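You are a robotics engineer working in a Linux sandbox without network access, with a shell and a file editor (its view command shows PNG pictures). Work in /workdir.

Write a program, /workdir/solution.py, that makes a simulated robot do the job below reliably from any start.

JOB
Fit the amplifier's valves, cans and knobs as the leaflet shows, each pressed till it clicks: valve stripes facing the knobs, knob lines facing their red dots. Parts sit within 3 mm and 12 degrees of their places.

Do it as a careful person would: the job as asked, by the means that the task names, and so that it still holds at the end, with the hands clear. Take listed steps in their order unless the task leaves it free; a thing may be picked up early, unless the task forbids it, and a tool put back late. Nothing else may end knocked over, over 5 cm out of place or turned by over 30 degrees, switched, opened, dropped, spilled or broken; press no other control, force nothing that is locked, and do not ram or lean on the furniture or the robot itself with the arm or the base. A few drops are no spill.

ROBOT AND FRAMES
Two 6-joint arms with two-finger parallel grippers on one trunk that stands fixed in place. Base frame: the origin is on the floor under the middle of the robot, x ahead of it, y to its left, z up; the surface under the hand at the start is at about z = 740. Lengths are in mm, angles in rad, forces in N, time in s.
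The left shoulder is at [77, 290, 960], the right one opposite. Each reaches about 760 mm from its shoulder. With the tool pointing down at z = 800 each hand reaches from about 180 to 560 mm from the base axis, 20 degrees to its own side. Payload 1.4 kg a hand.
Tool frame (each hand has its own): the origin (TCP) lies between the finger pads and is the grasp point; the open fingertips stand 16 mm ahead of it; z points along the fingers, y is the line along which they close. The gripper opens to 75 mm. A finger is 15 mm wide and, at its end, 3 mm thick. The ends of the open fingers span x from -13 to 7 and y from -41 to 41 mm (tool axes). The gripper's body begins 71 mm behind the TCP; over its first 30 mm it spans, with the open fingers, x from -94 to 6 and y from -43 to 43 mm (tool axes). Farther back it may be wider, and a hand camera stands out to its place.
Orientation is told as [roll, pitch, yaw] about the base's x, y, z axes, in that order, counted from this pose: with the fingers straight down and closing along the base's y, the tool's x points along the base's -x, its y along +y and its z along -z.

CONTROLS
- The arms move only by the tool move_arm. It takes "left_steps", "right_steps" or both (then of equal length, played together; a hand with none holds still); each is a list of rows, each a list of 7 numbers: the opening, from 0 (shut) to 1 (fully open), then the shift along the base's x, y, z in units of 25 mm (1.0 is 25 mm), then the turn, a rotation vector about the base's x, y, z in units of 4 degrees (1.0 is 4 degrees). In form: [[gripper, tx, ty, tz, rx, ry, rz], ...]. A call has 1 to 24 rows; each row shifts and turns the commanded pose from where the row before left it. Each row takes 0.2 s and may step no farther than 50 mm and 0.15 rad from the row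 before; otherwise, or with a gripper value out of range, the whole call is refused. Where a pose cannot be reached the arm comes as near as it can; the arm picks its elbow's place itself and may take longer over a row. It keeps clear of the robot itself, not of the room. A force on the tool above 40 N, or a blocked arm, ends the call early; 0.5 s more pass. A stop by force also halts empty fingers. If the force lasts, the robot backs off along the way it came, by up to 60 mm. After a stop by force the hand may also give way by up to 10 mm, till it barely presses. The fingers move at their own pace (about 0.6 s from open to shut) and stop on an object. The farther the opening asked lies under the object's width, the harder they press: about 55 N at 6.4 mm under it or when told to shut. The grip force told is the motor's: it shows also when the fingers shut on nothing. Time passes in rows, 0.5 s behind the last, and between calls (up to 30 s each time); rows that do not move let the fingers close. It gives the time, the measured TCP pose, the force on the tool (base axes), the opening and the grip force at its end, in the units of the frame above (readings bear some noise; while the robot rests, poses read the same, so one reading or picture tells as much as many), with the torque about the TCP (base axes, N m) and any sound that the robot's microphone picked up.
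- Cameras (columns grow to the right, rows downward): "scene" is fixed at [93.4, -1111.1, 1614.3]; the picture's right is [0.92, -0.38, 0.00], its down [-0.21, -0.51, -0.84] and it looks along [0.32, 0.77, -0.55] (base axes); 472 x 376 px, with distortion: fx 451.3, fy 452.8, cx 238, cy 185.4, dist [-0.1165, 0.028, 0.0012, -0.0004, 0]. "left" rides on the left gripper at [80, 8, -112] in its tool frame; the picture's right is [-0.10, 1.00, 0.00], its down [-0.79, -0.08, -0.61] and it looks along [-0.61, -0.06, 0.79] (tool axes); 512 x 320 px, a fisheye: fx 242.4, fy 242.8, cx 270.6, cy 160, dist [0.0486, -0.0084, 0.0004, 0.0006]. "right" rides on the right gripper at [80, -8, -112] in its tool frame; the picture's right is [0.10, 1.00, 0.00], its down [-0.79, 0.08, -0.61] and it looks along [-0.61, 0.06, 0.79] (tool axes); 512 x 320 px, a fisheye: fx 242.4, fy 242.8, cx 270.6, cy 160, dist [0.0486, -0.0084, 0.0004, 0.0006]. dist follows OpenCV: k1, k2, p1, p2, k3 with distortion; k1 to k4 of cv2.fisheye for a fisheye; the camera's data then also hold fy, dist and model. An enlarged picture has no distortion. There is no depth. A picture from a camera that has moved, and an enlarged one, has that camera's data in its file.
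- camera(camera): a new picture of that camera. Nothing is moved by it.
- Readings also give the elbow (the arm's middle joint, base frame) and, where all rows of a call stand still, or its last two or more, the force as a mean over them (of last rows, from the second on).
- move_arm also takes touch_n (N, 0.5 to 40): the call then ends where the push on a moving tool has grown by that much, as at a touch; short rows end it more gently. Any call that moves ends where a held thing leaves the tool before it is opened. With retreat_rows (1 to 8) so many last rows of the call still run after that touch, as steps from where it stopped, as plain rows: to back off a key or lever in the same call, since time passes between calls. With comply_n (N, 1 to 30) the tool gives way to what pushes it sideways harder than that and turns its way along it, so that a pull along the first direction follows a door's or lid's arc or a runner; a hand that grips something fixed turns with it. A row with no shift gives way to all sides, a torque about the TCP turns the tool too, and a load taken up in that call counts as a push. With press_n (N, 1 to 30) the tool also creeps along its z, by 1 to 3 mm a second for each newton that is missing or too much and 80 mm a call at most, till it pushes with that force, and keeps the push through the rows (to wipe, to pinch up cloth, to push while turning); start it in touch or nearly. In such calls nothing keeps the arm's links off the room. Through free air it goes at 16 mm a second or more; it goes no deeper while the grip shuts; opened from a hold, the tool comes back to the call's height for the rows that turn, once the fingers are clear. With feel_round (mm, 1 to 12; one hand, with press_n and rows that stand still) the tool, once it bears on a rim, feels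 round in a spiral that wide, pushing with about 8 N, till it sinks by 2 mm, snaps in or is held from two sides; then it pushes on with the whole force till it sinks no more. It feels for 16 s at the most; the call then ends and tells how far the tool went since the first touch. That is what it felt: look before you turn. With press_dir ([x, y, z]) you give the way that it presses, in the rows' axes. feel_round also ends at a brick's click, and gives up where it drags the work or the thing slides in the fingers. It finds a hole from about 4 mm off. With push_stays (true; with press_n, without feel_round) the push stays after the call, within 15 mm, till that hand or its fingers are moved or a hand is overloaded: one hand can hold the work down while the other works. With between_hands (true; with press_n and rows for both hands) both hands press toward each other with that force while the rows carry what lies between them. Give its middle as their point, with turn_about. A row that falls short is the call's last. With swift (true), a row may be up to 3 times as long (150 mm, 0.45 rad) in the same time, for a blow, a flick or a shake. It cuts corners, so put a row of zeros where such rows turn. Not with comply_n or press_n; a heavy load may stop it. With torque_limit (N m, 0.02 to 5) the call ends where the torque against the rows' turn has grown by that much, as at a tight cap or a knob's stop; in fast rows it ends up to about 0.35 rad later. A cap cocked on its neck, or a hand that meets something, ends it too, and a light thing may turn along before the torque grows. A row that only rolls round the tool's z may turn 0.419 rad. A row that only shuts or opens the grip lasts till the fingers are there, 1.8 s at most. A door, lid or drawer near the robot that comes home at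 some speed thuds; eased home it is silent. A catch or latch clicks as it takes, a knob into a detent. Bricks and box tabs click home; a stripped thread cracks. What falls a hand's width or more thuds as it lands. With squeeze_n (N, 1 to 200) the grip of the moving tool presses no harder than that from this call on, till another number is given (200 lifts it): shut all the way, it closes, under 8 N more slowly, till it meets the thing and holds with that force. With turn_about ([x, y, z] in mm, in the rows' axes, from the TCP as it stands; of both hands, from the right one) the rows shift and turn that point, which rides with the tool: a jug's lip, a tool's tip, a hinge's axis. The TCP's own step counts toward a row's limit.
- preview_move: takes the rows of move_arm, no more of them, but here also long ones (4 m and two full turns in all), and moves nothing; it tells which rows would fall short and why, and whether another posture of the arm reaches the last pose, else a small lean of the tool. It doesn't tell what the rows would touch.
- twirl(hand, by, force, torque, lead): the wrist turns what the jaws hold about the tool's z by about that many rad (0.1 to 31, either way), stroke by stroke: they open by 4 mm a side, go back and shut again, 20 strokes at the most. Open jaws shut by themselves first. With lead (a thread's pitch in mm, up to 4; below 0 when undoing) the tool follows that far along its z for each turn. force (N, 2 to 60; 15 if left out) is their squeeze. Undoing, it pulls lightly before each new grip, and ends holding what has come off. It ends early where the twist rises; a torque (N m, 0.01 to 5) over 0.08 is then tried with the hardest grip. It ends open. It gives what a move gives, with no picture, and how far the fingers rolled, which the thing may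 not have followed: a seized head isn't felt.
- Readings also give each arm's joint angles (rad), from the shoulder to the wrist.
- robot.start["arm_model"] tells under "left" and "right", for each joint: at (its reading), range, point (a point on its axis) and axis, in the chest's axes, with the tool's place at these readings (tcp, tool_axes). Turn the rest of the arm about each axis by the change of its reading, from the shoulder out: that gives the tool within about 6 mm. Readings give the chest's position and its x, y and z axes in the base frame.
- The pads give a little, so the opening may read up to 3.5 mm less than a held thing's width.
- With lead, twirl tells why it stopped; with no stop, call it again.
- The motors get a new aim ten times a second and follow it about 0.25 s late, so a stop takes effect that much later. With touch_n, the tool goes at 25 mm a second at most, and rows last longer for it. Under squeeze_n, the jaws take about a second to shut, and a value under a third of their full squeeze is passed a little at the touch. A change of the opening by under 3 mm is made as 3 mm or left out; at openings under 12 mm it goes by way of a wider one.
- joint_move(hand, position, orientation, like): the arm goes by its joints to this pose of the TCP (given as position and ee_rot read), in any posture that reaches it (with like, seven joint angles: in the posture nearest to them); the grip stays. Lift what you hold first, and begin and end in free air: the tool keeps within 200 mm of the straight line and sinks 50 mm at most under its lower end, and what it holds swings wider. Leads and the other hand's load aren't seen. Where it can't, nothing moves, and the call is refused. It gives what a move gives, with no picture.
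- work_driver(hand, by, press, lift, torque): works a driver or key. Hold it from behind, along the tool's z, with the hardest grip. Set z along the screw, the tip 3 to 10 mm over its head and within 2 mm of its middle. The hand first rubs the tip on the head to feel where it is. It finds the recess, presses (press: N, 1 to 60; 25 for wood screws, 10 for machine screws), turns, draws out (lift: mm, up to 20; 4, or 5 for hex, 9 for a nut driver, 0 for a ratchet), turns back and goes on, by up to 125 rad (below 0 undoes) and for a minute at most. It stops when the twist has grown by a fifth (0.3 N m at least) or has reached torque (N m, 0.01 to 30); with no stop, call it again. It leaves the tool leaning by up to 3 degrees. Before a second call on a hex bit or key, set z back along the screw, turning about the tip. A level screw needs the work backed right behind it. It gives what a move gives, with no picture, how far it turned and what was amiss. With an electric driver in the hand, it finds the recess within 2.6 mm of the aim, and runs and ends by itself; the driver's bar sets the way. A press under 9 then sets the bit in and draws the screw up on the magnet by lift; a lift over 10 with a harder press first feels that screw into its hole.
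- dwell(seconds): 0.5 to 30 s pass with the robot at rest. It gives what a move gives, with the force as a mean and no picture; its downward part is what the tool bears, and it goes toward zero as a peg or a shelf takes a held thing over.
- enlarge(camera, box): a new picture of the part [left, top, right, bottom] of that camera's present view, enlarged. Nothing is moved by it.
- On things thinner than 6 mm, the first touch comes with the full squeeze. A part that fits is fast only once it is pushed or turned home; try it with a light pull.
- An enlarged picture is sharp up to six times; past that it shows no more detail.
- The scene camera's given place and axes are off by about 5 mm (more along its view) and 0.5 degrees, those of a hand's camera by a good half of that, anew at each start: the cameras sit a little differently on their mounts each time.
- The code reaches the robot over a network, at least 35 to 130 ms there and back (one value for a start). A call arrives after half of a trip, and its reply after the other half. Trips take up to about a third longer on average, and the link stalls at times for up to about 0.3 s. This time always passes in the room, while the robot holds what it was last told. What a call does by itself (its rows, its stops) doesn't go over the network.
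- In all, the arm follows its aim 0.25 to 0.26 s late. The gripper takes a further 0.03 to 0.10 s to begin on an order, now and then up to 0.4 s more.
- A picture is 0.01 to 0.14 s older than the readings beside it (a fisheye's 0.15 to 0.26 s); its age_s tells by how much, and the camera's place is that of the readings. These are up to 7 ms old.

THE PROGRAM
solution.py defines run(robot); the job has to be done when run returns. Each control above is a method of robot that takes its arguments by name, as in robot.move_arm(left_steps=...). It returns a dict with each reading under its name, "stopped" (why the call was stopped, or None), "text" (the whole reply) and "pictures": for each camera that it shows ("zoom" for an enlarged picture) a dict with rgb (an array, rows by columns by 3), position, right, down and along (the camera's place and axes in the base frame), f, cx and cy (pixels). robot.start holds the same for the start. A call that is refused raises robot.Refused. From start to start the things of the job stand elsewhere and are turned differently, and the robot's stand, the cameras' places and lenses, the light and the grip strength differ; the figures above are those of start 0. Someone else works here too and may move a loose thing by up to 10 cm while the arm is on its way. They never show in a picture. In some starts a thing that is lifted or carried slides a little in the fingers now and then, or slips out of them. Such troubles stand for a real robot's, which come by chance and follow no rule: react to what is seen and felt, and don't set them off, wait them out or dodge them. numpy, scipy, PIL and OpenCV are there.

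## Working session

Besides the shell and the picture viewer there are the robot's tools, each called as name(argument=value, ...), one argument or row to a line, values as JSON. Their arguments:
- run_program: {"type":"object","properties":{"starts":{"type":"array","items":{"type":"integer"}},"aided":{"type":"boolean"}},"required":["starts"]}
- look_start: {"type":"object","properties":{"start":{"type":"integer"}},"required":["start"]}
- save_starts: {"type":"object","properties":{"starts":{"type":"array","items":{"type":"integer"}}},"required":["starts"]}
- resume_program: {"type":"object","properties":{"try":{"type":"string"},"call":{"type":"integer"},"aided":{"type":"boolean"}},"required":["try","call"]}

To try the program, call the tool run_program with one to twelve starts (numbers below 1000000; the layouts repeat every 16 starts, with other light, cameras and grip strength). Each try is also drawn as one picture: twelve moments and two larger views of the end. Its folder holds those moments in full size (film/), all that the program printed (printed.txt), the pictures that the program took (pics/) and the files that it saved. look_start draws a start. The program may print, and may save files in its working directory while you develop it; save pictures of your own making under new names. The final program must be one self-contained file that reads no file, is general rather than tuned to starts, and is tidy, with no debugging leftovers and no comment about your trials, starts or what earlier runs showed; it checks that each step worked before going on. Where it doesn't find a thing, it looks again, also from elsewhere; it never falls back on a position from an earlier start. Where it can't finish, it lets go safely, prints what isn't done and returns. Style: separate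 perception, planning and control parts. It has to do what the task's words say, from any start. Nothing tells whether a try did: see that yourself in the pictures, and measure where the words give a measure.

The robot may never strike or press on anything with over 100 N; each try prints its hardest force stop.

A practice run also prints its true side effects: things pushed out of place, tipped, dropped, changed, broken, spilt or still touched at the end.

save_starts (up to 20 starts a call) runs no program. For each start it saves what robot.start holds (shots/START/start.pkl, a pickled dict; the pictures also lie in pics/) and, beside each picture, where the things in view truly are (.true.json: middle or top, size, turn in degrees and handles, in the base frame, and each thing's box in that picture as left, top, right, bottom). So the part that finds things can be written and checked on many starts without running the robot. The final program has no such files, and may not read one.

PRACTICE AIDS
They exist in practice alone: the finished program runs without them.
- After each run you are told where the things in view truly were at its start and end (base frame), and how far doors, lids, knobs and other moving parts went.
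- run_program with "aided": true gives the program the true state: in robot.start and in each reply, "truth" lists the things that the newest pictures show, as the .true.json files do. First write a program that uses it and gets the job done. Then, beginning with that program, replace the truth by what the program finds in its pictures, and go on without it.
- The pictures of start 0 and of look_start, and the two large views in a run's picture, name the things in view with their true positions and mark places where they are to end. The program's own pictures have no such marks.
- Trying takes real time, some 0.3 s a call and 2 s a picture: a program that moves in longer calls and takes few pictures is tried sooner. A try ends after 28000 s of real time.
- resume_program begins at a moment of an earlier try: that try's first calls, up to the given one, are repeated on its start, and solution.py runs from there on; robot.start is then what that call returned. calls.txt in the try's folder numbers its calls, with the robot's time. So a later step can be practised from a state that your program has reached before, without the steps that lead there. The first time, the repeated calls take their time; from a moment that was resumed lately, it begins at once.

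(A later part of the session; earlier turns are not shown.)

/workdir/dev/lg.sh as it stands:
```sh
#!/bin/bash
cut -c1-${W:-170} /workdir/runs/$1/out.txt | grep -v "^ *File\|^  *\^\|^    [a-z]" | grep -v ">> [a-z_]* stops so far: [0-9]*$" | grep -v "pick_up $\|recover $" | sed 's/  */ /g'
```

```bash
cd /workdir && dev/lg.sh 024_start5 | awk '$1>2690' | grep -v "oracle\|fit_held\|push: [126]\|inspect: \|hand_over \|examine [a-z]\|bring_home TR\|sight_in: \|let_in: False\|snap" | cut -c1-130 | awk '{$2="";print}' | head -70; echo;  dev/lg.sh 024_start2 | grep -v "oracle\|fit_held\|push: [16]\|inspect: \|hand_over\|examine [a-z]\|bring_home TR\|sight_in: \|plan_meet" | cut -c1-150 | awk '{$2="";print}' | head -90
```

```text
2736  fit TROUBLE the driver valve cannot be fitted as it is held
2759  fit driver valve left z [-0.2 -5. -8.7] cost 1.1
2856  fit TROUBLE the driver valve cannot be fitted as it is held
2877  plan_meeting: 7.5
2906  hand_over: width 31.0
2921  plan_meeting: 4.6
2958  hand_over: width 27.0
2968  fit driver valve left z [-0.5 -5.1 -8.6] cost 1.1
3037  let_in: True (17: z18.3 [0.1 0. ]) (7: z8.0 [0.9 1.5]) (-0: z1.6 [0.6 0.9])
3073  examine TROUBLE a screening can is not where it was
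3073  pick_up TROUBLE a screening can is not where it was
3089  examine: v[479, 480, 481] [ 482.5 -284.8 793. ] err[-1.1 -0.6 1. ] tilt 0/0 oriented True n=5
3107  grip: width 43.0 miss [-1.3 -0.6 -0.8]
3124  fit screening can right z [ 5. 0.3 -8.7] cost 1.3
3153  let_in: True (14: z13.9 [ 0.5 -0.1]) (3: z4.2 [0.6 0.4]) (0: z1.2 [0.8 0.1])
3180  examine: v[492, 493, 494] [441. 226.1 779.1] err[ 0.2 0.3 -0.9] tilt 91/91 oriented True n=4
3201  grip: width 41.8 miss [-0.7 -0.3 0.1]
3213  fit screening can left z [ 0.7 -9.6 -2.6] cost 2.5
3240  let_in: True (14: z13.5 [-1. 1.]) (12: z10.7 [-1.7 0.9]) (12: z11.3 [-1.2 -0.4]) (3: z4.9 [-0.9 0.1]) (0: z3.9 [-0.5 0
3265  mark was off -9
3265  examine: v[505, 506, 507] [ 591.6 -256. 764.1] err[ 1. -1.9 -2.9] tilt 0/0 roll -0 oriented True n=3
3277  grip: width 32.2 miss [-0.1 -0.3 0.1]
3296  plan_meeting: 12.3
3329  hand_over: width 32.0
3345  plan_meeting: 9.1
3370  hand_over: width 33.0
3392  plan_meeting: 6.0
3426  hand_over: width 32.8
3440  fit volume knob left z [ -0.2 0.1 -10. ] cost 2.5
3457  fit TROUBLE the volume knob cannot be fitted as it is held
3478  plan_meeting: 8.4
3519  hand_over: width 31.5
3534  plan_meeting: 5.3
3558  hand_over: width 32.8
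3574  fit volume knob left z [ 0.1 -0. -10. ] cost 1.8
3584  mark was off -7
3646  fit TROUBLE the volume knob cannot be fitted as it is held
3667  fit volume knob left z [ 0. 0.2 -10. ] cost 1.8
3697  fit TROUBLE the volume knob cannot be fitted as it is held
3725  fit volume knob left z [ -0. -0.1 -10. ] cost 1.6
3802  fit TROUBLE the volume knob cannot be fitted as it is held
3825  fit volume knob left z [ 0.1 -0.1 -10. ] cost 1.5
3886  fit TROUBLE the volume knob cannot be fitted as it is held
3903  fit volume knob left z [ 0. -0.1 -10. ] cost 1.6
3955  let_in: True (16: z16.4 [0.2 0. ]) (5: z9.0 [ 0.3 -0.3]) (0: z4.0 [0.3 0.3])
3985  examine: v[624, 625, 626] [455.2 288.7 765.7] err[ 1.5 1.1 -1.3] tilt 0/0 roll -0 oriented True n=2
4001  grip: width 23.2 miss [-0.7 0.5 -1. ]
4018  fit tone knob left z [ 3.4 -3.3 -8.8] cost 2.1
4028  fit TROUBLE the left arm finds no clear way
4046  fit tone knob left z [ 3.5 -3.3 -8.8] cost 2.0
4072  fit TROUBLE the tone knob cannot be fitted as it is held
4097  fit tone knob left z [ 3.7 -3.3 -8.6] cost 2.0
4115  fit TROUBLE the tone knob cannot be fitted as it is held
4134  fit tone knob left z [ 3.4 -3.4 -8.8] cost 1.9
4153  fit TROUBLE the tone knob cannot be fitted as it is held
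4177  fit tone knob left z [ 3.5 -3.3 -8.8] cost 2.0
4265  fit TROUBLE the tone knob cannot be fitted as it is held
4281  fit tone knob left z [ 3.6 -3.4 -8.7] cost 2.0
4291  fit TROUBLE the amplifier is not where it was
4318  fit tone knob left z [ 3.7 -3.3 -8.7] cost 1.9
4441  fit TROUBLE the tone knob does not go into its place
4465  fit tone knob left z [ 3.8 -3.4 -8.6] cost 2.0
4494  let_in: True (16: z18.1 [ 1.8 -0.7]) (14: z16.2 [ 1.6 -0.9]) (14: z15.4 [ 0.6 -0.2]) (5: z8.5 [ 0.7 -0.5]) (0: z3.5 [
4516  examine: v[715, 716, 717] [ 479.5 -404.4 748.7] err[-0.9 -3. -0.3] tilt 180/180 oriented False n=1
4532  grip: width 23.8 miss [-0.4 0.1 1.2]
4559  plan_meeting: 5.8
4597  hand_over: width 23.2
4611  fit tone knob left z [ 0.7 -4.9 -8.7] cost 1.6
4630  let_in: True (16: z16.4 [0.2 0.8]) (14: z15.1 [ 0.4 -0.1]) (5: z4.5 [0.1 0.5]) (0: z1.0 [-0. -0.2])
4654  cpu 245 views 737

0  survey
175  leaf err [0.6 7.9 0.3] boards [np.float64(2.0), np.float64(1.4)]
175  MISSED volume knob [ 560.4 -173.9 749. ]
175  survey: views 30 boards [array([494.6, 236.3]), array([ 508.1, -273.8])] leaf (array([810.8, -22.7]), -92) to[430 223 766] sc[509 194 779] to
217  examine: v[30, 31, 32] [659.7 183.2 759.4] err[ 1.2 -2.4 -0.4] tilt 84/84 oriented False n=10
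238  grip: width 37.3 miss [-0.3 -1.2 2.1]
703  put_down
703  put_down TROUBLE there is nowhere to set the rectifier valve down
1085  put_down
1085  put_down TROUBLE there is nowhere to set the rectifier valve down
1105  fit rectifier valve left z [-0.9 -2.4 -9.7] cost 1.0
1130  let_in: True (18: z18.8 [ 1.1 -1.7]) (16: z15.4 [ 0.4 -0. ]) (7: z7.2 [ 0.4 -0.5]) (0: z1.6 [-0.1 -0.7])
1139  >> move_arm heard: snap
1142  push: 24N z 0.8
1161  examine: v[169, 170, 171] [570. 254.1 800.9] err[ 2.3 -1.7 -0.1] tilt 0/0 roll -0 oriented True n=9
1164  pick_up TROUBLE the left arm finds no clear way
1183  examine: v[172, 173, 174] [570.1 254.3 800.8] err[ 2.3 -1.4 -0.2] tilt 0/0 roll -0 oriented True n=9
1202  grip: width 27.8 miss [ 0. -0.2 0.1]
1218  fit power valve left z [ 0.1 -0. -10. ] cost 0.8
1250  let_in: True (18: z16.6 [-0.2 0.7]) (16: z16.7 [1.4 0.3]) (16: z14.0 [0.6 2. ]) (7: z7.3 [0.8 0.5]) (0: z1.4 [-0.2 0.4])
1260  >> move_arm heard: snap
1263  push: 24N z 0.5
1282  examine: v[185, 186, 187] [ 688.8 -379.3 753.1] err[-4.3 -2.9 -1.8] tilt 91/90 oriented False n=8
1300  grip: width 28.6 miss [-1.3 0.2 -0.9]
1791  put_down
1791  put_down TROUBLE there is nowhere to set the power valve down
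2235  put_down
2235  put_down TROUBLE there is nowhere to set the power valve down
2761  put_down
2761  put_down TROUBLE there is nowhere to set the power valve down
3246  put_down
3246  put_down TROUBLE there is nowhere to set the power valve down
3553  fit power valve right z [ 5. 0.9 -8.6] cost 1.6
3577  let_in: True (17: z16.0 [-2.3 0.6]) (16: z15.1 [-0.9 0.5]) (15: z15.0 [-1.2 0.9]) (7: z7.4 [ 0. -0.1]) (-0: z1.2 [0.5 0.2])
3589  push: 24N z 1.4
3589  >> move_arm heard: snap
3592  push: 29N z -0.2
3611  examine: v[548, 549, 550] [500. 269. 789.1] err[ 1.6 -0.6 1.1] tilt 0/0 roll -0 oriented True n=8
3635  grip: width 27.0 miss [ 2.5 -0.5 0.8]
3656  fit driver valve left z [ 2.5 -0.6 -9.7] cost 0.9
3687  let_in: False (18: z15.8 [-1.6 1. ]) (16: z15.0 [-1.6 0.7]) (16: z17.0 [ 0.9 -0.8]) (7: z14.2 [ 2. -0.9]) (23: z20.2 [-1.6 1. ])
3697  let_in: True (18: z16.2 [-0.5 0.6]) (16: z15.3 [0.2 0.7]) (7: z8.5 [-0.1 -0.2]) (0: z1.7 [ 0.6 -0.3])
3708  push: 24N z 1.9
3708  >> move_arm heard: snap
3711  push: 29N z 0.8
3727  examine: v[563, 564, 565] [ 503. -307.1 789.1] err[-3.6 -0.7 1.1] tilt 0/0 roll -0 oriented True n=8
3748  grip: width 26.2 miss [-0.4 -1.2 -0.5]
3768  fit driver valve right z [ 1.3 4.6 -8.8] cost 1.0
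3801  let_in: True (18: z17.0 [ 0.7 -0.2]) (16: z16.0 [-0.8 0.2]) (16: z14.0 [-0.1 -0.7]) (7: z7.2 [-0.2 -0.3]) (0: z1.7 [-0.2 0.4])
3806  >> move_arm heard: snap
3809  push: 24N z 0.8
3837  examine TROUBLE a screening can is not where it was
3837  pick_up TROUBLE a screening can is not where it was
3867  examine TROUBLE a screening can is not where it was
3867  pick_up TROUBLE a screening can is not where it was
3887  examine: v[582, 583, 584] [500.9 193.3 778.3] err[ 2.1 -1.2 -1.7] tilt 90/91 oriented True n=5
3907  grip: width 41.9 miss [-0.3 0.4 -1.3]
3968  fit screening can right z [ 1.7 1.9 -9.7] cost 1.1
3997  let_in: True (13: z14.5 [-0.1 -0.4]) (3: z4.1 [ 0.1 -0.4]) (-0: z1.1 [ 0.1 -0.5])
4005  >> move_arm heard: snap
4027  examine: v[602, 603, 604] [ 689.1 -242. 762.3] err[-2.3 -4.2 0.3] tilt 89/90 oriented True n=4
4041  grip: width 42.1 miss [0.5 0.1 0.6]
4057  fit screening can right z [ 0.2 9.9 -1. ] cost 3.1
4089  let_in: True (14: z15.0 [-0.5 -0.2]) (3: z4.2 [-0.1 0.2]) (0: z0.7 [ 0.2 -0.1])
4095  >> move_arm heard: snap
4098  push: 24N z -0.5
4120  examine: v[615, 616, 617] [ 560.2 -174.3 748.4] err[-1. -1.1 -0.6] tilt 180/180 oriented False n=3
4136  grip: width 32.7 miss [-0.8 -0.5 1. ]
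4297  fit volume knob right z [ -0.1 -0. -10. ] cost 1.3
4323  let_in: True (16: z16.6 [ 0.6 -0.5]) (14: z12.9 [-0.4 0.1]) (5: z6.1 [ 0.3 -0.3]) (0: z1.2 [0.6 0.6])
4328  >> move_arm heard: snap
4331  push: 24N z -0.2
4353  mark was off -7
4353  examine: v[650, 651, 652] [429.5 221.4 765.4] err[ 1.8 0.2 -1.6] tilt 0/0 roll -0 oriented True n=2
4371  grip: width 23.8 miss [ 0. 0.4 -0.2]
4389  fit tone knob left z [ -0. 0. -10.] cost 1.8
4419  let_in: True (16: z12.7 [-0.6 0.4]) (5: z3.6 [-0.1 0.5]) (0: z0.9 [ 0.2 -0.2])
4428  >> move_arm heard: snap
4430  push: 24N z -0.0
4446  examine: v[663, 664, 665] [ 346.5 -315.7 749.1] err[-2.2 -0.6 0.1] tilt 180/180 oriented False n=1
4470  grip: width 23.2 miss [ 0.6 1.3 -0.2]
4636  fit tone knob right z [ 1.3 2.2 -9.7] cost 1.5
4667  let_in: True (16: z14.9 [-0.5 -0.5]) (14: z14.0 [-0.2 0.4]) (5: z3.9 [-0.4 0.2]) (0: z2.2 [ 0.2 -0.4])
4672  >> move_arm heard: snap
4675  push: 24N z 0.6
4690  cpu 273 views 696
```

```bash
cd /workdir && cat dev/render.py dev/label2.py dev/edges.py dev/net.py; ls -la train | head -40; du -sh train
```

```text
from label2 import *
CLS={'rectifier valve':3,'power valve':4,'driver valve':5,'screening can':7,'volume knob':8,'tone knob':9}  # 0 other 1 board 2 leaflet 6 glass
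def poly(v,P,hull=True):
    c=apply(inverse(v.camera),P); m=np.zeros(tuple(v.size[::-1]),np.uint8)
    if c[:,2].max()<15: return m>0
    if c[:,2].min()<15:
        a,b=P[c[:,2]>=15],P[c[:,2]<15]; za,zb=c[c[:,2]>=15,2],c[c[:,2]<15,2]; t=((za[:,None]-15)/(za[:,None]-zb))[...,None]; P=np.vstack([a,(a[:,None]*(1-t)+b*t).reshape(-1,3)])
    U=np.clip(v.project(P),-8000,8000).astype(np.float32); H=cv2.convexHull(U)[:,0]; lo=np.clip(H.min(0),0,v.size).astype(int); hi=np.clip(H.max(0)+2,0,v.size).astype(int)
    if (hi<=lo).any(): return m>0
    big=np.zeros(tuple((hi-lo)[::-1]*4),np.uint8); cv2.fillConvexPoly(big,np.round(((H-lo+.5)*4-.5)*16).astype(np.int32),255,cv2.LINE_8,4)
    m[lo[1]:hi[1],lo[0]:hi[0]]=cv2.resize(big,tuple(hi-lo),interpolation=cv2.INTER_AREA); return m>150
def hit_box(o,d,s):
    oo=apply(inverse(s.pose),o); dd=d@s.pose[:3,:3]; dd=np.where(abs(dd)<1e-9,1e-9,dd); a,b=(-np.array(s.half)-oo)/dd,(np.array(s.half)-oo)/dd; return np.minimum(a,b).max(-1)
def hit_turned(o,d,T,prof):
    oo=apply(inverse(T),o); dd=d@T[:3,:3]; t0=-(oo-[0,0,prof[:,1].mean()])@dd.T; ts=t0[:,None]+np.arange(-55,55,1.5); P=oo+dd[:,None]*ts[...,None]
    g=np.maximum(np.hypot(P[...,0],P[...,1])-np.interp(P[...,2],prof[:,1],prof[:,0]),np.maximum(prof[0,1]-P[...,2],P[...,2]-prof[-1,1])); return ts[np.arange(len(ts)),np.argmin(np.maximum(g,0),1)]
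def band(m,r):
    k=cv2.getStructuringElement(cv2.MORPH_ELLIPSE,(2*int(r+.5)+1,)*2); return cv2.morphologyEx(m.astype(np.uint8),cv2.MORPH_GRADIENT,k)>0
def corners(s): return apply(s.pose,np.array(list(itertools.product((-1,1),repeat=3)))*s.half)
def render(v,amp,boards,leaf,parts,robot=None):
    """parts: (kind,T,shift,sure,mark) with mark = angle | 'low' | None"""
    sh=tuple(v.size[::-1]); L=np.zeros(sh,np.uint8); Z=np.full(sh,1e4,np.float32); A=np.zeros(sh,np.uint8); ID=np.full(sh,-1); o=v.camera[:3,3]; grid=np.stack(np.meshgrid(np.arange(sh[1]),np.arange(sh[0])),-1)
    def put(m,z,c,i=-1):
        w=np.zeros(sh,bool); w[m]=z<Z[m]; Z[m]=np.minimum(Z[m],z); L[w]=c; A[w]=0; ID[w]=i; return w
    def far(P): return np.linalg.norm(P-o)
    if leaf is not None:
        P=apply(leaf,np.array([(x,y,z) for x in (-210,210) for y,z in ((-96.5,0),(37.5,265),(96.5,0))])); L[poly(v,P)]=255; m=poly(v,P[[0,1,3,4]]); L[m]=2; L[band(m,6*v.scale(P[[0,1,3,4]].mean(0))+1)]=255
    for b in boards:
        P=apply(b,np.vstack([10*CIRCLE[::3]+(x,y,z) for x in (-55,55) for y in (-90,90) for z in (-18,0)])); m=poly(v,P); put(m,hit_box(o,v.rays(grid[m]),board_solid(b))+6,1); L[band(m,min(2*v.scale(b[:3,3]),8)+.5)]=255
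    for s in amplifier_solids(amp)[:3]:
        m=poly(v,corners(s))
        if m.any():
            bd=band(m,min(3*v.scale(s.pose[:3,3]),12))&(L>0); put(m,hit_box(o,v.rays(grid[m]),s)+3,0); L[bd]=255
    for j,(kind,T,s,sure,mark) in sorted(enumerate(parts),key=lambda p:-far(apply(p[1][1],p[1][0].middle))):
        c=apply(T,kind.middle)
        if apply(inverse(v.camera),c)[2]<30 or not v.inside(v.project(c),-60*v.scale(c)): continue
        w=turned(v,s); eye=apply(inverse(T),o); whole=np.zeros(sh,bool); z0=Z.copy()
        if kind.is_valve and not (T[2,2]>.99 and min(abs(T[2,3]-758),abs(T[2,3]-795))<3):
            m=poly(w,apply(T,lathe(np.array([(10.3,-12.),(10.3,0)])))); L[m&(L>0)]=255
        for n,prof in enumerate(kind.pieces):
            m=poly(w,apply(T,lathe(prof)))
            if m.any():
                st=np.flatnonzero(m.ravel()); sub=st[::3]; z=np.interp(st,sub,hit_turned(o,w.rays(grid.reshape(-1,2)[sub]),T,prof)); whole|=put(m,z,6 if n else CLS[kind.name],j)
        if kind.is_valve and T[2,2]>.99 and abs(T[2,3]-795)<12 and kind is DRIVER and np.linalg.norm(apply(inverse(amp),T[:3,3])[:2]-np.array(DRIVER.places),axis=1).min()<5:
            L[poly(w,apply(pose(p=(*T[:2,3],795)),lathe(np.array([(19,0),(19,9.)]))))&(L==CLS[kind.name])]=255
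        me=(ID==j)&(L==CLS[kind.name]); R=kind.pieces[0][0,0]
        if not kind.is_valve and eye[2]>kind.top: A[poly(w,apply(T,kind.pieces[0][-1,0]*CIRCLE+kind.top*UP))&me]|=1
        if eye[2]<0: A[poly(w,apply(T,R*CIRCLE))&me]|=2
        if kind is not CAN:
            if mark is None: A[me]|=8
            elif kind.is_valve:
                h=kind.pieces[0][-1,1]; strip=lambda a,b: apply(T,np.array([(15.4*np.cos(t),15.4*np.sin(t),z) for t in (a,b) for z in (1,h)])); face=lambda a: unit(eye-15*np.array([np.cos(a),np.sin(a),.6]))@(np.cos(a),np.sin(a),0)
                if mark=='low':
                    for a in np.arange(0,360,10)*DEG:
                        if (T[:3,:3]@(np.cos(a),np.sin(a),0))[2]<.35 and face(a)>-.1: A[poly(w,strip(a-.12,a+.12))]|=8
                elif face(mark)>-.15:
                    m=poly(w,strip(mark-.143,mark+.143)); A[m&(ID==j)]|=4 if face(mark)>.1 else 8
            elif eye[2]>kind.top: A[poly(w,apply(T@pose(turn(2,mark)),np.array([(x,y,18.2) for x in (2,R-.5) for y in (-1.4,1.4)])))&(ID==j)]|=4
        if not sure: bd=band(whole,1.8*v.scale(c)); L[bd]=255; A[whole]|=8
    if v.balls is not None:
        C=apply(inverse(v.camera),v.balls[0]); fr=np.zeros(sh,bool); core=np.zeros(sh,bool)
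        for P,c,r in zip(v.balls[0],C,v.balls[1]):
            if c[2]<5 or np.linalg.norm(c)<r+2 or not v.inside(v.project(P),-3*r*v.f/c[2]): continue
            Tt=along_axis(P-o,P); k=np.linalg.norm(c)/np.sqrt(c@c-r*r); m=poly(v,apply(Tt,CIRCLE[::4]*(r*k+1.5+.06*r))); fr|=m&(np.linalg.norm(c)-r-2<Z)
        L[fr&(L>0)]=255
        for P in v.balls[0][:50].reshape(2,25,3).tolist()+v.balls[0][70:120].reshape(2,25,3).tolist():
            P=np.array(P)
            for ids in ([0,2,7,16,19,17,14,11,8,5,3],[17,19,22,20]):
                Q=P[ids]; m=poly(v,Q); n=unit(np.cross(Q[1]-Q[0],Q[2]-Q[0]) if len(ids)==4 else np.cross(P[16]-P[0],P[14]-P[2])); dd=v.rays(grid[m])@n; t=(Q.mean(0)-o)@n/np.where(abs(dd)<1e-3,1e-3,dd)
                w=np.zeros(sh,bool); w[m]=np.clip(t,np.linalg.norm(Q-o,axis=1).min(),np.linalg.norm(Q-o,axis=1).max())<Z[m]-6; L[w]=0; A[w]=0
    A[L==255]=8
    return L,A
def pack(v,L,A,cs):
    sc=[(*v.project(c),v.scale(c),k) for c,k in cs if v.inside(v.project(c),-5) and apply(inverse(v.camera),c)[2]>30]
    return dict(jpg=cv2.imencode('.jpg',v.rgb,[cv2.IMWRITE_JPEG_QUALITY,94,cv2.IMWRITE_JPEG_SAMPLING_FACTOR,cv2.IMWRITE_JPEG_SAMPLING_FACTOR_444])[1],lab=cv2.imencode('.png',np.dstack([L,A,A*0]))[1],parts=sc,scale=v.f/max(v.camera[2,3]-770,120)*max(-v.camera[2,2],.5))
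def do(p):
    D,cal,V,F=load_fit(p); W=F['W']; out=[]
    for i,v in enumerate(V):
        H=F['H'][i]; parts=[]; good=[o['shift'][i][0] for o in F['fit'].values() if i in o['shift'] and o['shift'][i][1]>.45 and o['shift'][i][2]>.4]; med=np.median(good,0) if good else np.zeros(2)
        for k in H:
            if k in F['fit']:
                o=F['fit'][k]; s,val,sh=o['shift'].get(i,(0,0,0)); sure=val>.42 and sh>.25; kind=KN[k[0]]; m=o.get('mark')
                mark=0. if k[3]<3 or k[3]>177 or kind is CAN else m[0] if m[1]>.18 and m[2]>=2 else 'low' if kind.is_valve and (m[1]<.12 or (o['T'][:3,:3]@turn(2,m[0]))[2,0]<.2) else None
                parts.append((kind,o['T'],s if sure else med,sure,mark))
        pz=lambda k,z:W@pose(turn(2,k[2]*DEG),(*k[1][:2],z))
        L,A=render(turned(v,med),cal.amplifier,[pz(k,758) for k in H if 'board' in k[0]],[pz(k,740) for k in H if 'leaf' in k[0]][0],[(a,b,c-med,d,e) for a,b,c,d,e in parts])
        out.append(pack(v,L,A,[(apply(T,k.middle),CLS[k.name]) for k,T,*_ in parts]))
    pickle.dump(out,open(f"/workdir/train/{p.split('/')[-2]}.pkl",'wb'))
PAL=np.array([(0,0,0),(160,110,0),(90,90,255),(255,140,0),(0,255,0),(255,0,0),(0,220,255),(255,255,255),(200,0,255),(255,130,170)]+[(70,70,70)]*246,np.uint8)
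def show(rgb,L,A):
    im=(rgb*.6+PAL[L]*.4).astype(np.uint8); im[A&1>0]//=np.uint8([1,1,4]); im[A&2>0]//=np.uint8([4,1,1]); im[A&4>0]=(255,255,0); return im
if __name__=='__main__':
    from multiprocessing import Pool
    os.makedirs('/workdir/train',exist_ok=True); Pool(2).map(do,sorted(glob.glob(sys.argv[1])),1)
import os; os.environ['OMP_NUM_THREADS']=os.environ['OPENBLAS_NUM_THREADS']='1'
from data import *
import glob
cv2.setNumThreads(1)
def shift_search(v,kind,T,sol,R=6,line=None):
    P,N,t=line or contour(kind,T,v); Wd=apply(T,P); U=v.project(Wd); ok=v.inside(U,4)&~hidden(v.camera[:3,3],Wd,sol,v.balls); share=ok@t/t.sum()
    if ok.sum()<12: return np.zeros(2),0,0
    U,N,t=U[ok],N[ok],t[ok]; sc=v.scale(Wd.mean(0)); st=max(.25*sc,.5); n=int(R*1.45*sc/st)+3; ac=np.arange(-n,n+1)*st
    g=U[:,None,None]+N[:,None,None]*ac[:,None,None]+(N[:,::-1]*[-1,1])[:,None,None]*(np.arange(-2,3)*sc*.4)[:,None]
    pr=sample(v.blurred(max(.8,.3*sc)),g).mean(2); E=np.linalg.norm(pr[:,2:]-pr[:,:-2],axis=-1)/st*sc*.5
    mx=ndimage.maximum_filter1d(E,7,axis=1); E=(E/(mx+1e-6))**2*mx**2/(mx**2+.15**2)
    r=np.arange(-R,R+.01,.2)*sc; S=np.stack(np.meshgrid(r,r),-1); o=(S@N.T)/st+n-1
    val=sample(E.astype(np.float32),np.stack([o,np.broadcast_to(np.arange(len(N)),o.shape)],-1))@t/t.sum()
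    i=np.unravel_index(np.argmax(val-.1*np.sum((S/sc/R)**2,-1)),val.shape); return S[i],val[i],share
def turned(v,s):
    w=mkview(v.__dict__); w.camera=v.camera@pose(rotation((s[1]/v.f,-s[0]/v.f,0))); return w
def do(p):
    D,cal,V=load_run(p); F=pickle.load(open(p.replace('data.pkl','fit.pkl'),'rb')); H,inst,W,fit=F['H'],F['inst'],F['W'],F['fit']
    for v in V:
        if v.tag=='amp':
            fx=track_plate(v,inverse(cal.amplifier)@v.camera,cal.SCATTER*3)
            if fx: cal.add(v.hand,v.q,v.lag,fx)
    data={h:[np.array(c) for c in zip(*cal.sightings[h])] for h in HANDS}; log=[]
    for rnd in range(3):
        base=amplifier_solids(cal.amplifier)+[board_solid(pose(turn(2,b[2]*DEG),apply(W,np.add(b[1],9*UP)))) for b in inst if 'board' in b[0]]; obs=[]
        for j,(k,o) in enumerate(fit.items()):
            kind=KN[k[0]]; c=apply(o['T'],kind.middle); o['shift']={}
            for i,v in enumerate(V):
                if k in H[i] and v.inside(v.project(c),-10) and v.scale(c)>.55:
                    sol=base+[s for k2 in H[i] if k2!=k and k2 in fit and np.linalg.norm(np.subtract(k2[1],k[1]))<200 for s in part_solids(KN[k2[0]],fit[k2]['T'])[-1:]]
                    s,val,share=shift_search(v,kind,o['T'],sol,[7,4,2.5][rnd]); o['shift'][i]=(s,val,share)
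                    if val>.42 and share>.45: obs.append((i,j,(v.project(c)+s-v.centre)/v.f,np.linalg.norm(s)/v.scale(c)))
        log.append(f"{len(obs)} {np.percentile([o[3] for o in obs],[50,90])}")
        if rnd==2: break
        vi,pj,uv,_=map(np.array,zip(*obs)); C0=np.array([apply(o['T'],KN[k[0]].middle) for k,o in fit.items()]); n=len(cal.EXPECTED)
        Q=np.array([v.q for v in V]); LAG=np.array([v.lag for v in V]); HD=np.array([v.hand for v in V])
        def misses(x):
            terms=cal.EXPECTED+x[:2*n].reshape(2,n)*cal.SPREAD; place=x[2*n:2*n+3]*[1,1,.01]; C=C0+x[2*n+3:].reshape(-1,3); out=[x[:2*n],x[2*n+3:]/8]
            for h,t in zip(HANDS,terms):
                q,lag,seen,w,_=data[h]; e=(w@difference(cal.amplifier_pose(place)@seen,cal.tool(h,q,lag,t)@cal.mount(h,t))[...,None])[...,0]; out.append((e/(1+np.sum(e**2,1,keepdims=True)/30)**.25).ravel())
                m=HD[vi]==h; cam=inverse(cal.tool(h,Q[vi[m]],LAG[vi[m]],t)@cal.mount(h,t)); P=(cam[:,:3,:3]@C[pj[m],:,None])[...,0]+cam[:,:3,3]
                e=(P[:,:2]-uv[m]*P[:,2:])/(.3+P[:,2:]*.0012); out.append((e/(1+np.sum(e**2,1,keepdims=True)/4)**.5).ravel())
            return np.concatenate(out)
        x=least_squares(misses,np.concatenate([(cal.terms[h]-cal.EXPECTED)/cal.SPREAD for h in HANDS]+[cal.places[-1]/[1,1,.01],C0.ravel()*0]),max_nfev=25).x
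        old=cal.amplifier; cal.terms=dict(zip(HANDS,cal.EXPECTED+x[:2*n].reshape(2,n)*cal.SPREAD)); cal.places=[x[2*n:2*n+3]*[1,1,.01]]; W=cal.amplifier@inverse(old)@W
        for v in V:
            c0=v.camera; cal.place(v); v.balls=(apply(v.camera@inverse(c0),v.balls[0]),v.balls[1])
        for (k,o),d in zip(fit.items(),x[2*n+3:].reshape(-1,3)):
            kind=KN[k[0]]; o['T']=shifted(o['T'],d); zc=ZC[k[0][:4]]; c=apply(o['T'],(0,0,zc))
            good=sorted([i for i,(s,val,sh) in o['shift'].items() if sh>.5],key=lambda i:-V[i].scale(c)*o['shift'][i][2]**2)[:6]; o['views']=good or o['views']; vs=[V[i] for i in o['views']]
            cand=[o['T']]+[shifted(T,c-apply(T,(0,0,zc))) for T in init_poses(k,W)[:2+14*(rnd==1 and o['s']<.45)] if 3<k[3]<177]
            def prior(T,s=2): return np.r_[(apply(T,(0,0,zc))-c)/s,(T[2,2]-np.cos(k[3]*DEG))/.02,T[:2,2]/.01*(len(cand)==1)]
            o['T'],o['s']=max((fit_part(kind,T,vs,base,prior,(2,1.4,1,.7,.6,.5)) for T in cand),key=lambda r:r[1]); o['d']=apply(o['T'],(0,0,zc))-apply(W,np.array(k[1],float))
    print(D['S'],log,' '.join(f"{o['s']:.2f}" for k,o in fit.items()),'z',np.array([o['d'][2] for o in fit.values()]).round(0),flush=True)
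    F.update(W=W,cal=(cal.terms,cal.places)); pickle.dump(F,open(p.replace('data.pkl','fit2.pkl'),'wb'))
if __name__=='__main__':
    from multiprocessing import Pool
    Pool(2).map(do,sorted(glob.glob(sys.argv[1])),1)

def e_rims(kind):
    if kind.is_valve: return ((15,kind.pieces[0][-1,1],1),(15,0,-1))
    if kind is CAN: return ((20,69,1),(8.5,69,1),(22,0,-1))
    r=kind.width/2; return ((r-.5,17.7,1),(r,0,-1),(4.5,0,-1))
def e_blur(v,sigma):
    key=round(2*np.log2(sigma/.8)); b=getattr(v,'blurs',{})
    if key not in b: v.blurs=b={key:cv2.GaussianBlur(np.log(v.rgb+np.float32(12)),(0,0),.8*2**(key/2))}
    return b[key]
def contour(kind,T,view,spacing=2.0):
    eye=apply(inverse(T),view.camera[:3,3]); lines=[hull_points(view,T,lathe(p),spacing) for p in kind.pieces]; trust=[np.ones(len(p)) for p,_ in lines]
    if kind.is_valve:
        base=kind.pieces[0][-1,1]; facing=lines[0][0][:,:2]@unit(eye[:2])
        trust[0][(lines[0][0][:,2]>base-.5)&(facing<0)]=.3; trust[0][(lines[0][0][:,2]<.5)&(facing>0)&(eye[2]<0)]=0; trust[1]=.6*(lines[1][0][:,2]>base+5)
    for radius,height,side in e_rims(kind):
        if (eye[2]-height)*side>.12*np.hypot(*eye[:2]):
            lines.append(hull_points(view,T,lathe([(radius,height)]),spacing)); near=lines[-1][0][:,:2]@unit(eye[:2])>.3*radius; trust.append(.7*(near|(radius<kind.width/2-4)))
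    trust=np.concatenate(trust)
    return *(np.vstack(c)[trust>0] for c in zip(*lines)),trust[trust>0]
def edge_offsets(view,pixels,normals,scale,reach):
    step=max(reach*scale/4,.6); across=np.arange(-11,12)*step; beside=np.arange(-2,3)*scale*.45
    grid=pixels[:,None,None]+normals[:,None,None]*across[:,None,None]+(normals[:,::-1]*[-1,1])[:,None,None]*beside[:,None]
    profile=sample(e_blur(view,max(.8,.6*step)),grid).mean(2); slope=np.linalg.norm(profile[:,2:]-profile[:,:-2],axis=-1)
    before,at,after=slope[:,:-2],slope[:,1:-1],slope[:,2:]; peak=(at>=before)&(at>after); offset=(across[2:-2]+step*parabola_peak(before,at,after)*peak)/scale
    weight=peak*at**2/(at**2+.15**2)*np.exp(-.5*(offset/reach)**2); total=weight.sum(1)
    return (weight*offset).sum(1)/(total+1e-9),total/(total+.15),weight.max(1)
def fit_part(kind,T,views,solids,prior,reaches=(2,1.4,1,.7,.5,.4,.4),shifts=None,frames=None):
    """edge fit; each view may shift by its slack (mm). frames[v] maps T into view v's world. returns T, share, shifts, per-view share"""
    steps=np.array([1e-2]*3+[1e-4]*3); shifts=np.zeros((len(views),2)) if shifts is None else shifts.copy(); frames=[np.eye(4)]*len(views) if frames is None else frames
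    for stage,reach in enumerate(reaches):
        if stage in (0,len(reaches)-3):
            lines=[]
            for k,view in enumerate(views):
                W=frames[k]@T; points,normals,trust=contour(kind,W,view)
                if len(points):
                    seen=in_sight(view,apply(W,points),solids[k] if isinstance(solids,dict) else solids)
                    if seen.any(): lines.append((k,points[seen],normals[seen],trust[seen],trust[seen].sum()/trust.sum()))
        near=np.array([T]+[nudged(T,s) for s in np.diag(steps)]); misses=np.array([prior(m) for m in near]); J=(misses[1:]-misses[0]).T/steps
        slack=np.repeat([v.slack for v in views],2)**-2.; H=np.diag(np.r_[[1e-3]*3+[1,1,1e6],slack]); H[:6,:6]+=J.T@J; b=np.r_[-J.T@misses[0],-slack*shifts.ravel()]; found=count=0; per=np.zeros((len(views),2))
        for k,points,normals,trust,share in lines:
            view=views[k]; pixels=view.project(apply(frames[k]@near,points)); scale=view.scale(apply(frames[k]@T,kind.middle))
            offset,sure,match=edge_offsets(view,pixels[0]+shifts[k]*scale,normals,scale,reach)
            J=np.zeros((len(points),len(b))); J[:,:5]=(np.sum((pixels[1:]-pixels[0])*normals,-1).T/steps/scale)[:,:5]; J[:,6+2*k:8+2*k]=normals
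            w=sure*trust/(4*reach**2); H,b=H+J.T@(J*w[:,None]),b+J.T@(w*offset); found+=match@trust; count+=trust.sum(); per[k]=match@trust/trust.sum(),share
        x=np.linalg.solve(H,b); T=nudged(T,x[:6]); shifts=shifts+x[6:].reshape(-1,2)
    return T,found/max(count,20),shifts,per
import os; os.environ['OMP_NUM_THREADS']=os.environ['OPENBLAS_NUM_THREADS']='1'
import numpy as np, cv2, pickle, glob, sys, time
from scipy.linalg.blas import sgemm
cv2.setNumThreads(1); F=np.float32
# (kernel, in, out)
SH=[(3,12,24),(3,24,24),(1,96,32),(3,32,32),(1,128,32),(3,32,32),(1,128,32),(3,32,32),(3,32,32),(3,32,32),(3,32,24),(3,24,24),(1,24,13)]
def init(rng):
    P=[]
    for i,(k,c,o) in enumerate(SH): P+=[(rng.normal(size=(k*k*c,o))*np.sqrt(1/(k*k*c))*(.2 if i==12 else 1)).astype(F),np.zeros(o,F),np.ones(o,F)]
    P[-2][:]=[2,0,0]+[-2]*7+[-3,-3,-5]; return P
def fold(x): *B,H,W,C=x.shape; return x.reshape(-1,H//2,2,W//2,2,C).transpose(0,1,3,2,4,5).reshape(*B,H//2,W//2,4*C)
def unfold(x): B,H,W,C=x.shape; return x.reshape(B,H,W,2,2,C//4).transpose(0,1,3,2,4,5).reshape(B,2*H,2*W,C//4)
def up(x): return np.array([cv2.resize(a,None,fx=2,fy=2,interpolation=cv2.INTER_LINEAR) for a in x])
def upT(g): return np.array([cv2.sepFilter2D(a,-1,F([.25,.75,.75,.25]),F([.25,.75,.75,.25]),anchor=(1,1),borderType=cv2.BORDER_REPLICATE)[::2,::2] for a in g])
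def padflat(x):
    H,W,C=x.shape; p=np.zeros((H+3,W+2,C),F); p[1:H+1,1:W+1]=x; return p.reshape(-1,C)
def conv3(p,H,W,w):
    n=H*(W+2); o=None
    for t in range(9):
        s=(t//3)*(W+2)+t%3; o=sgemm(1.,w[t].T,p[s:s+n].T) if o is None else sgemm(1.,w[t].T,p[s:s+n].T,1.,o,overwrite_c=1)
    return o.T.reshape(H,W+2,-1)[:,:W]
def csum(x): x=x.reshape(-1,x.shape[-1]*x.shape[-2]); return np.ones(len(x),F)@x
def cmean(x): return csum(x).reshape(x.shape[-2:]).sum(0)/F(x.size//x.shape[-1])
def cdot(a,b): s=a.shape; return np.einsum('ij,ij->j',a.reshape(-1,s[-1]*s[-2]),b.reshape(-1,s[-1]*s[-2])).reshape(s[-2:]).sum(0)/F(a.size//s[-1])
def row(v,x): return np.ascontiguousarray(np.broadcast_to(v.astype(F),x.shape[-2:]))
def fwd(P,x,tape):
    def L(i,x):
        k,c,o=SH[i]; B,H,W,_=x.shape; w,beta,gam=P[3*i:3*i+3]
        if k==3: p=[padflat(a) for a in x]; z=np.array([conv3(a,H,W,w.reshape(9,c,o)) for a in p])
        else: p=x.reshape(-1,c); z=(p@w).reshape(B,H,W,o)
        if i==12: tape[i]=(p,); return z+beta
        m=cmean(z); z-=row(m,z); v=cdot(z,z); s=1/np.sqrt(v+F(1e-4)); y=z*row(s*gam,z); y+=row(beta,z); np.maximum(y,0,out=y); tape[i]=(p,z,y,s,m,v); return y
    a=L(0,fold(x)); a=a+L(1,a); b=L(2,fold(a)); b=b+L(3,b); c=L(4,fold(b)); c=c+L(5,c); d=L(6,fold(c)); d=d+L(7,d); d=d+L(8,d)
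    c=c+up(d); c=c+L(9,c); b=L(10,b+up(c)); a=a+up(b); a=a+L(11,a); return L(12,a)
def bwd(P,tape,g):
    G=[p*0 for p in P]
    def B(i,g,need=True):
        k,c,o=SH[i]; p=tape[i][0]; Bn,H,W,_=g.shape; w,beta,gam=P[3*i:3*i+3]; n=F(Bn*H*W)
        if i==12: G[3*i+1]=cmean(g)*n
        else:
            _,z,y,s,_,_=tape[i]; g=g*(y>0); m=cmean(g); d=cdot(g,z)*s; G[3*i+1]=m*n; G[3*i+2]=d*n; g-=row(m,g); z*=row(d*s,g); g-=z; g*=row(s*gam,g)
        if k==1: g2=g.reshape(-1,o); G[3*i]=p.T@g2; return (g2@w.T).reshape(Bn,H,W,c)
        Gw=G[3*i].reshape(9,c,o); wT=np.ascontiguousarray(w.reshape(9,c,o)[::-1].transpose(0,2,1)); out=[]; n=H*(W+2)
        for a,pp in zip(g,p):
            q=padflat(a); g2=q[W+3:W+3+n]
            for t in range(9): s=(t//3)*(W+2)+t%3; Gw[t]+=pp[s:s+n].T@g2
            if need: out.append(conv3(q,H,W,wT))
        return np.array(out)
    a=B(12,g); a=a+B(11,a); b=B(10,upT(a)); c=upT(b); c=c+B(9,c); d=upT(c); d=d+B(8,d); d=d+B(7,d)
    c=c+unfold(B(6,d)); c=c+B(5,c); b=b+unfold(B(4,c)); b=b+B(3,b); a=a+unfold(B(2,b)); a=a+B(1,a); B(0,a,False); return G
def folded(P,S):
    Q=[]
    for i in range(13):
        w,b,g=P[3*i:3*i+3]
        if i<12: m,v=S[i][0],S[i][1]-S[i][0]**2; k=g/np.sqrt(v+1e-4); w,b=w*k,b-m*k
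        Q+=[w.astype(F),b.astype(F)]
    return Q
MIX=F([[.4,3,1.5],[.4,-3,1.5],[.4,0,-3]])
def prep(rgb): return (np.log(rgb+F(12))-F(4.5))@MIX
def probs(y):
    e=np.exp(y[...,:10]-y[...,:10].max(-1,keepdims=True)); return np.concatenate([e/e.sum(-1,keepdims=True),1/(1+np.exp(-np.clip(y[...,10:],-30,30)))],-1)
N=160; EYE=np.zeros((256,10),F); EYE[:10]=np.eye(10)
def crops(d,rng,n,at=None):
    rgb=cv2.imdecode(d['jpg'],1); lab=cv2.imdecode(d['lab'],1); out=[]
    for _ in range(n):
        if d['parts'] and rng.random()<.62:
            w=np.array([min(p[2],2.5)*(1.5 if p[3]>7 else 1) for p in d['parts']]); x,y,s,_=d['parts'][rng.choice(len(w),p=w/w.sum())]; c=np.array([x,y]); jit=40
        else: c=rng.uniform(40,472,2); s=d['scale']; jit=0
        if at is not None: c,s,jit=at[0],at[1],25
        k=min(np.exp(rng.uniform(np.log(.8),np.log(2.3)))/s,rng.uniform(.9,1.3)); k=max(k,.33); c=np.clip(c+rng.normal(size=2)*jit/k*.7,50/k,511-50/k)
        a=rng.uniform(0,6.283); R=np.array([[np.cos(a),-np.sin(a)],[np.sin(a),np.cos(a)]])@np.diag([rng.choice([-1,1]),1])/k; M=np.c_[R,c-R@[N/2-.5]*1 if False else c-R@np.full(2,N/2-.5)]
        src=cv2.GaussianBlur(rgb,(0,0),.4/k) if k<.75 else rgb
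        im=cv2.warpAffine(src,M,(N,N),flags=cv2.INTER_LINEAR|cv2.WARP_INVERSE_MAP,borderMode=cv2.BORDER_REPLICATE).astype(F); l=cv2.warpAffine(lab,M,(N,N),flags=cv2.INTER_NEAREST|cv2.WARP_INVERSE_MAP,borderValue=(255,8,0))
        if rng.random()<.3: im=cv2.GaussianBlur(im,(0,0),rng.uniform(.4,1.1))
        g=im.mean(-1,keepdims=True); im=np.maximum(g+(im-g)*F(np.exp(rng.normal()*.12)),0); im=110*(im/110)**F(np.exp(rng.normal()*.12))*np.exp(rng.normal()*.25+rng.normal(size=3)*[.05,.025,.06]).astype(F)
        if rng.random()<.3: im*=np.exp(cv2.resize(rng.normal(size=(4,4)).astype(F),(N,N),interpolation=cv2.INTER_CUBIC)*.2)[...,None]
        if rng.random()<.4: im+=cv2.GaussianBlur(rng.standard_normal((N,N,3),F),(0,0),rng.uniform(.3,1))*rng.uniform(0,7)
        out.append((np.clip(im,0,255).astype(np.uint8),l,d,(c,s)))
    return out
def loss(y,l):
    L,A=l[...,0],l[...,1]; half=lambda m:cv2.resize(m,(N//2,N//2),interpolation=cv2.INTER_AREA)
    f=fold(L[...,None]); t=(EYE[f[...,0]]+EYE[f[...,1]]+EYE[f[...,2]]+EYE[f[...,3]])*F(.25); ok=half((L!=255).astype(F))>.99
    part=t[...,3:].sum(-1); w=ok*(F(.8)+F(1.2)*(cv2.dilate(part,np.ones((7,7),np.uint8))>0)+F(2)*(cv2.dilate(t[...,8:].sum(-1),np.ones((5,5),np.uint8))>0)).astype(F)
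    ta=half(np.stack([A&1,A>>1&1,A>>2&1],-1).astype(F)); wa=np.stack([w,w,w*(half((A>>3&1).astype(F))==0)*F(3)],-1); p=probs(y)
    g=np.concatenate([(p[...,:10]-t)*w[...,None],(p[...,10:]-ta)*wa],-1)/F(N*N/4)
    return g,np.array([-(w*(t*np.log(p[...,:10]+1e-7)).sum(-1)).mean(),*(wa*(p[...,10:]-ta)**2).mean((0,1))])
def ortho(G):
    X=G/(np.linalg.norm(G)+1e-9)
    for _ in range(5): A=X.T@X; X=3.4445*X+X@(-4.775*A+2.0315*A@A)
    return X
def worker(pipe,seed):
    rng=np.random.default_rng(seed); buf=[]; hard=[]; run=1.
    while True:
        while len(buf)<200:
            if len(hard)>50 and rng.random()<.5: d,at=hard.pop(rng.integers(len(hard))); buf+=crops(d,rng,1,at)
            else: buf+=crops(D[rng.integers(len(D))],rng,3)
        C=[buf.pop(rng.integers(len(buf))) for _ in range(8)]; P=pipe.recv(); tape={}; y=fwd(P,np.array([prep(c[0]) for c in C]),tape); g,ls=zip(*[loss(a,c[1]) for a,c in zip(y,C)])
        for c,l in zip(C,ls):
            run*=1.002 if l[0]>run else .9995
            if l[0]>run and len(hard)<400: hard.append(c[2:])
        S=[np.array([tape[i][4],tape[i][5]+tape[i][4]**2]) for i in range(12)]; pipe.send((bwd(P,tape,np.array(g,F)),np.mean(ls,0),S))
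if __name__=='__main__':
    import multiprocessing as mp
    out,steps,lr=sys.argv[1],int(sys.argv[2]),float(sys.argv[3]); rng=np.random.default_rng(int(time.time())); P=pickle.load(open(sys.argv[4]+'.raw','rb')) if len(sys.argv)>4 else init(rng)
    D=[d for f in sorted(glob.glob('/workdir/train/*.pkl')) for d in pickle.load(open(f,'rb'))]; print(len(D),sum(p.size for p in P),flush=True); pipes=[]
    for k in range(2): a,b=mp.Pipe(); mp.Process(target=worker,args=(b,rng.integers(1e9)),daemon=True).start(); pipes.append(a)
    M=[p*0 for p in P]; V=[p*0 for p in P]; acc=0; t0=time.time(); S=None
    for it in range(1,steps+1):
        for a in pipes: a.send(P)
        R=[a.recv() for a in pipes]; G=[a+b for a,b in zip(R[0][0],R[1][0])]; acc=acc+(R[0][1]+R[1][1])/2; s=[(a+b)/2 for a,b in zip(R[0][2],R[1][2])]; S=s if S is None else [.985*a+.015*b for a,b in zip(S,s)]
        r=lr*max(min(it/100,1,(1-(it+150)/steps)/.75),0); nrm=np.sqrt(sum((g*g).sum() for g in G)); run=nrm if it==1 else .98*run+.02*min(nrm,2*run); k=min(1,1.3*run/nrm)
        for i,(p,g,m,v) in enumerate(zip(P,G,M,V)):
            g=g*F(k); m*=.92; m+=.08*g
            if p.ndim==2 and i<36: p*=1-r*.03; p-=r*ortho(.92*m+.08*g)
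            else: v*=.99; v+=.01*g*g; p-=r*.3*m/(np.sqrt(v/(1-.99**it))+1e-8)
        if it%500==0: print(it,round(time.time()-t0),(acc/500).round(4),flush=True); acc=0; pickle.dump(P,open(out+'.raw','wb')); pickle.dump(folded(P,S),open(out,'wb'))
total 89976
drwxr-xr-x  2 agent agent    4096 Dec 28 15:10 .
drwxr-xr-x 10 agent agent    4096 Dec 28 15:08 ..
-rw-r--r--  1 agent agent 5685386 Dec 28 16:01 016_start32.pkl
-rw-r--r--  1 agent agent 4924846 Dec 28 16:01 016_start33.pkl
-rw-r--r--  1 agent agent 6180399 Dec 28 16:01 016_start34.pkl
-rw-r--r--  1 agent agent 6178014 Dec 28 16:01 016_start35.pkl
-rw-r--r--  1 agent agent 5298844 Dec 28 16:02 016_start36.pkl
-rw-r--r--  1 agent agent 5532528 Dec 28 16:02 016_start37.pkl
-rw-r--r--  1 agent agent 6392288 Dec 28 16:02 016_start38.pkl
-rw-r--r--  1 agent agent 5086064 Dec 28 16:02 016_start39.pkl
-rw-r--r--  1 agent agent 6178863 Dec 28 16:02 017_start40.pkl
-rw-r--r--  1 agent agent 6406004 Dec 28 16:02 017_start41.pkl
-rw-r--r--  1 agent agent 5731809 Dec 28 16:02 017_start42.pkl
-rw-r--r--  1 agent agent 5673953 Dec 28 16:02 017_start44.pkl
-rw-r--r--  1 agent agent 5478348 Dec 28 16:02 017_start45.pkl
-rw-r--r--  1 agent agent 5110516 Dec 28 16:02 017_start46.pkl
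-rw-r--r--  1 agent agent 6313767 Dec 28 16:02 017_start47.pkl
-rw-r--r--  1 agent agent 5923184 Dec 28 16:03 017_start59.pkl
88M	train
```

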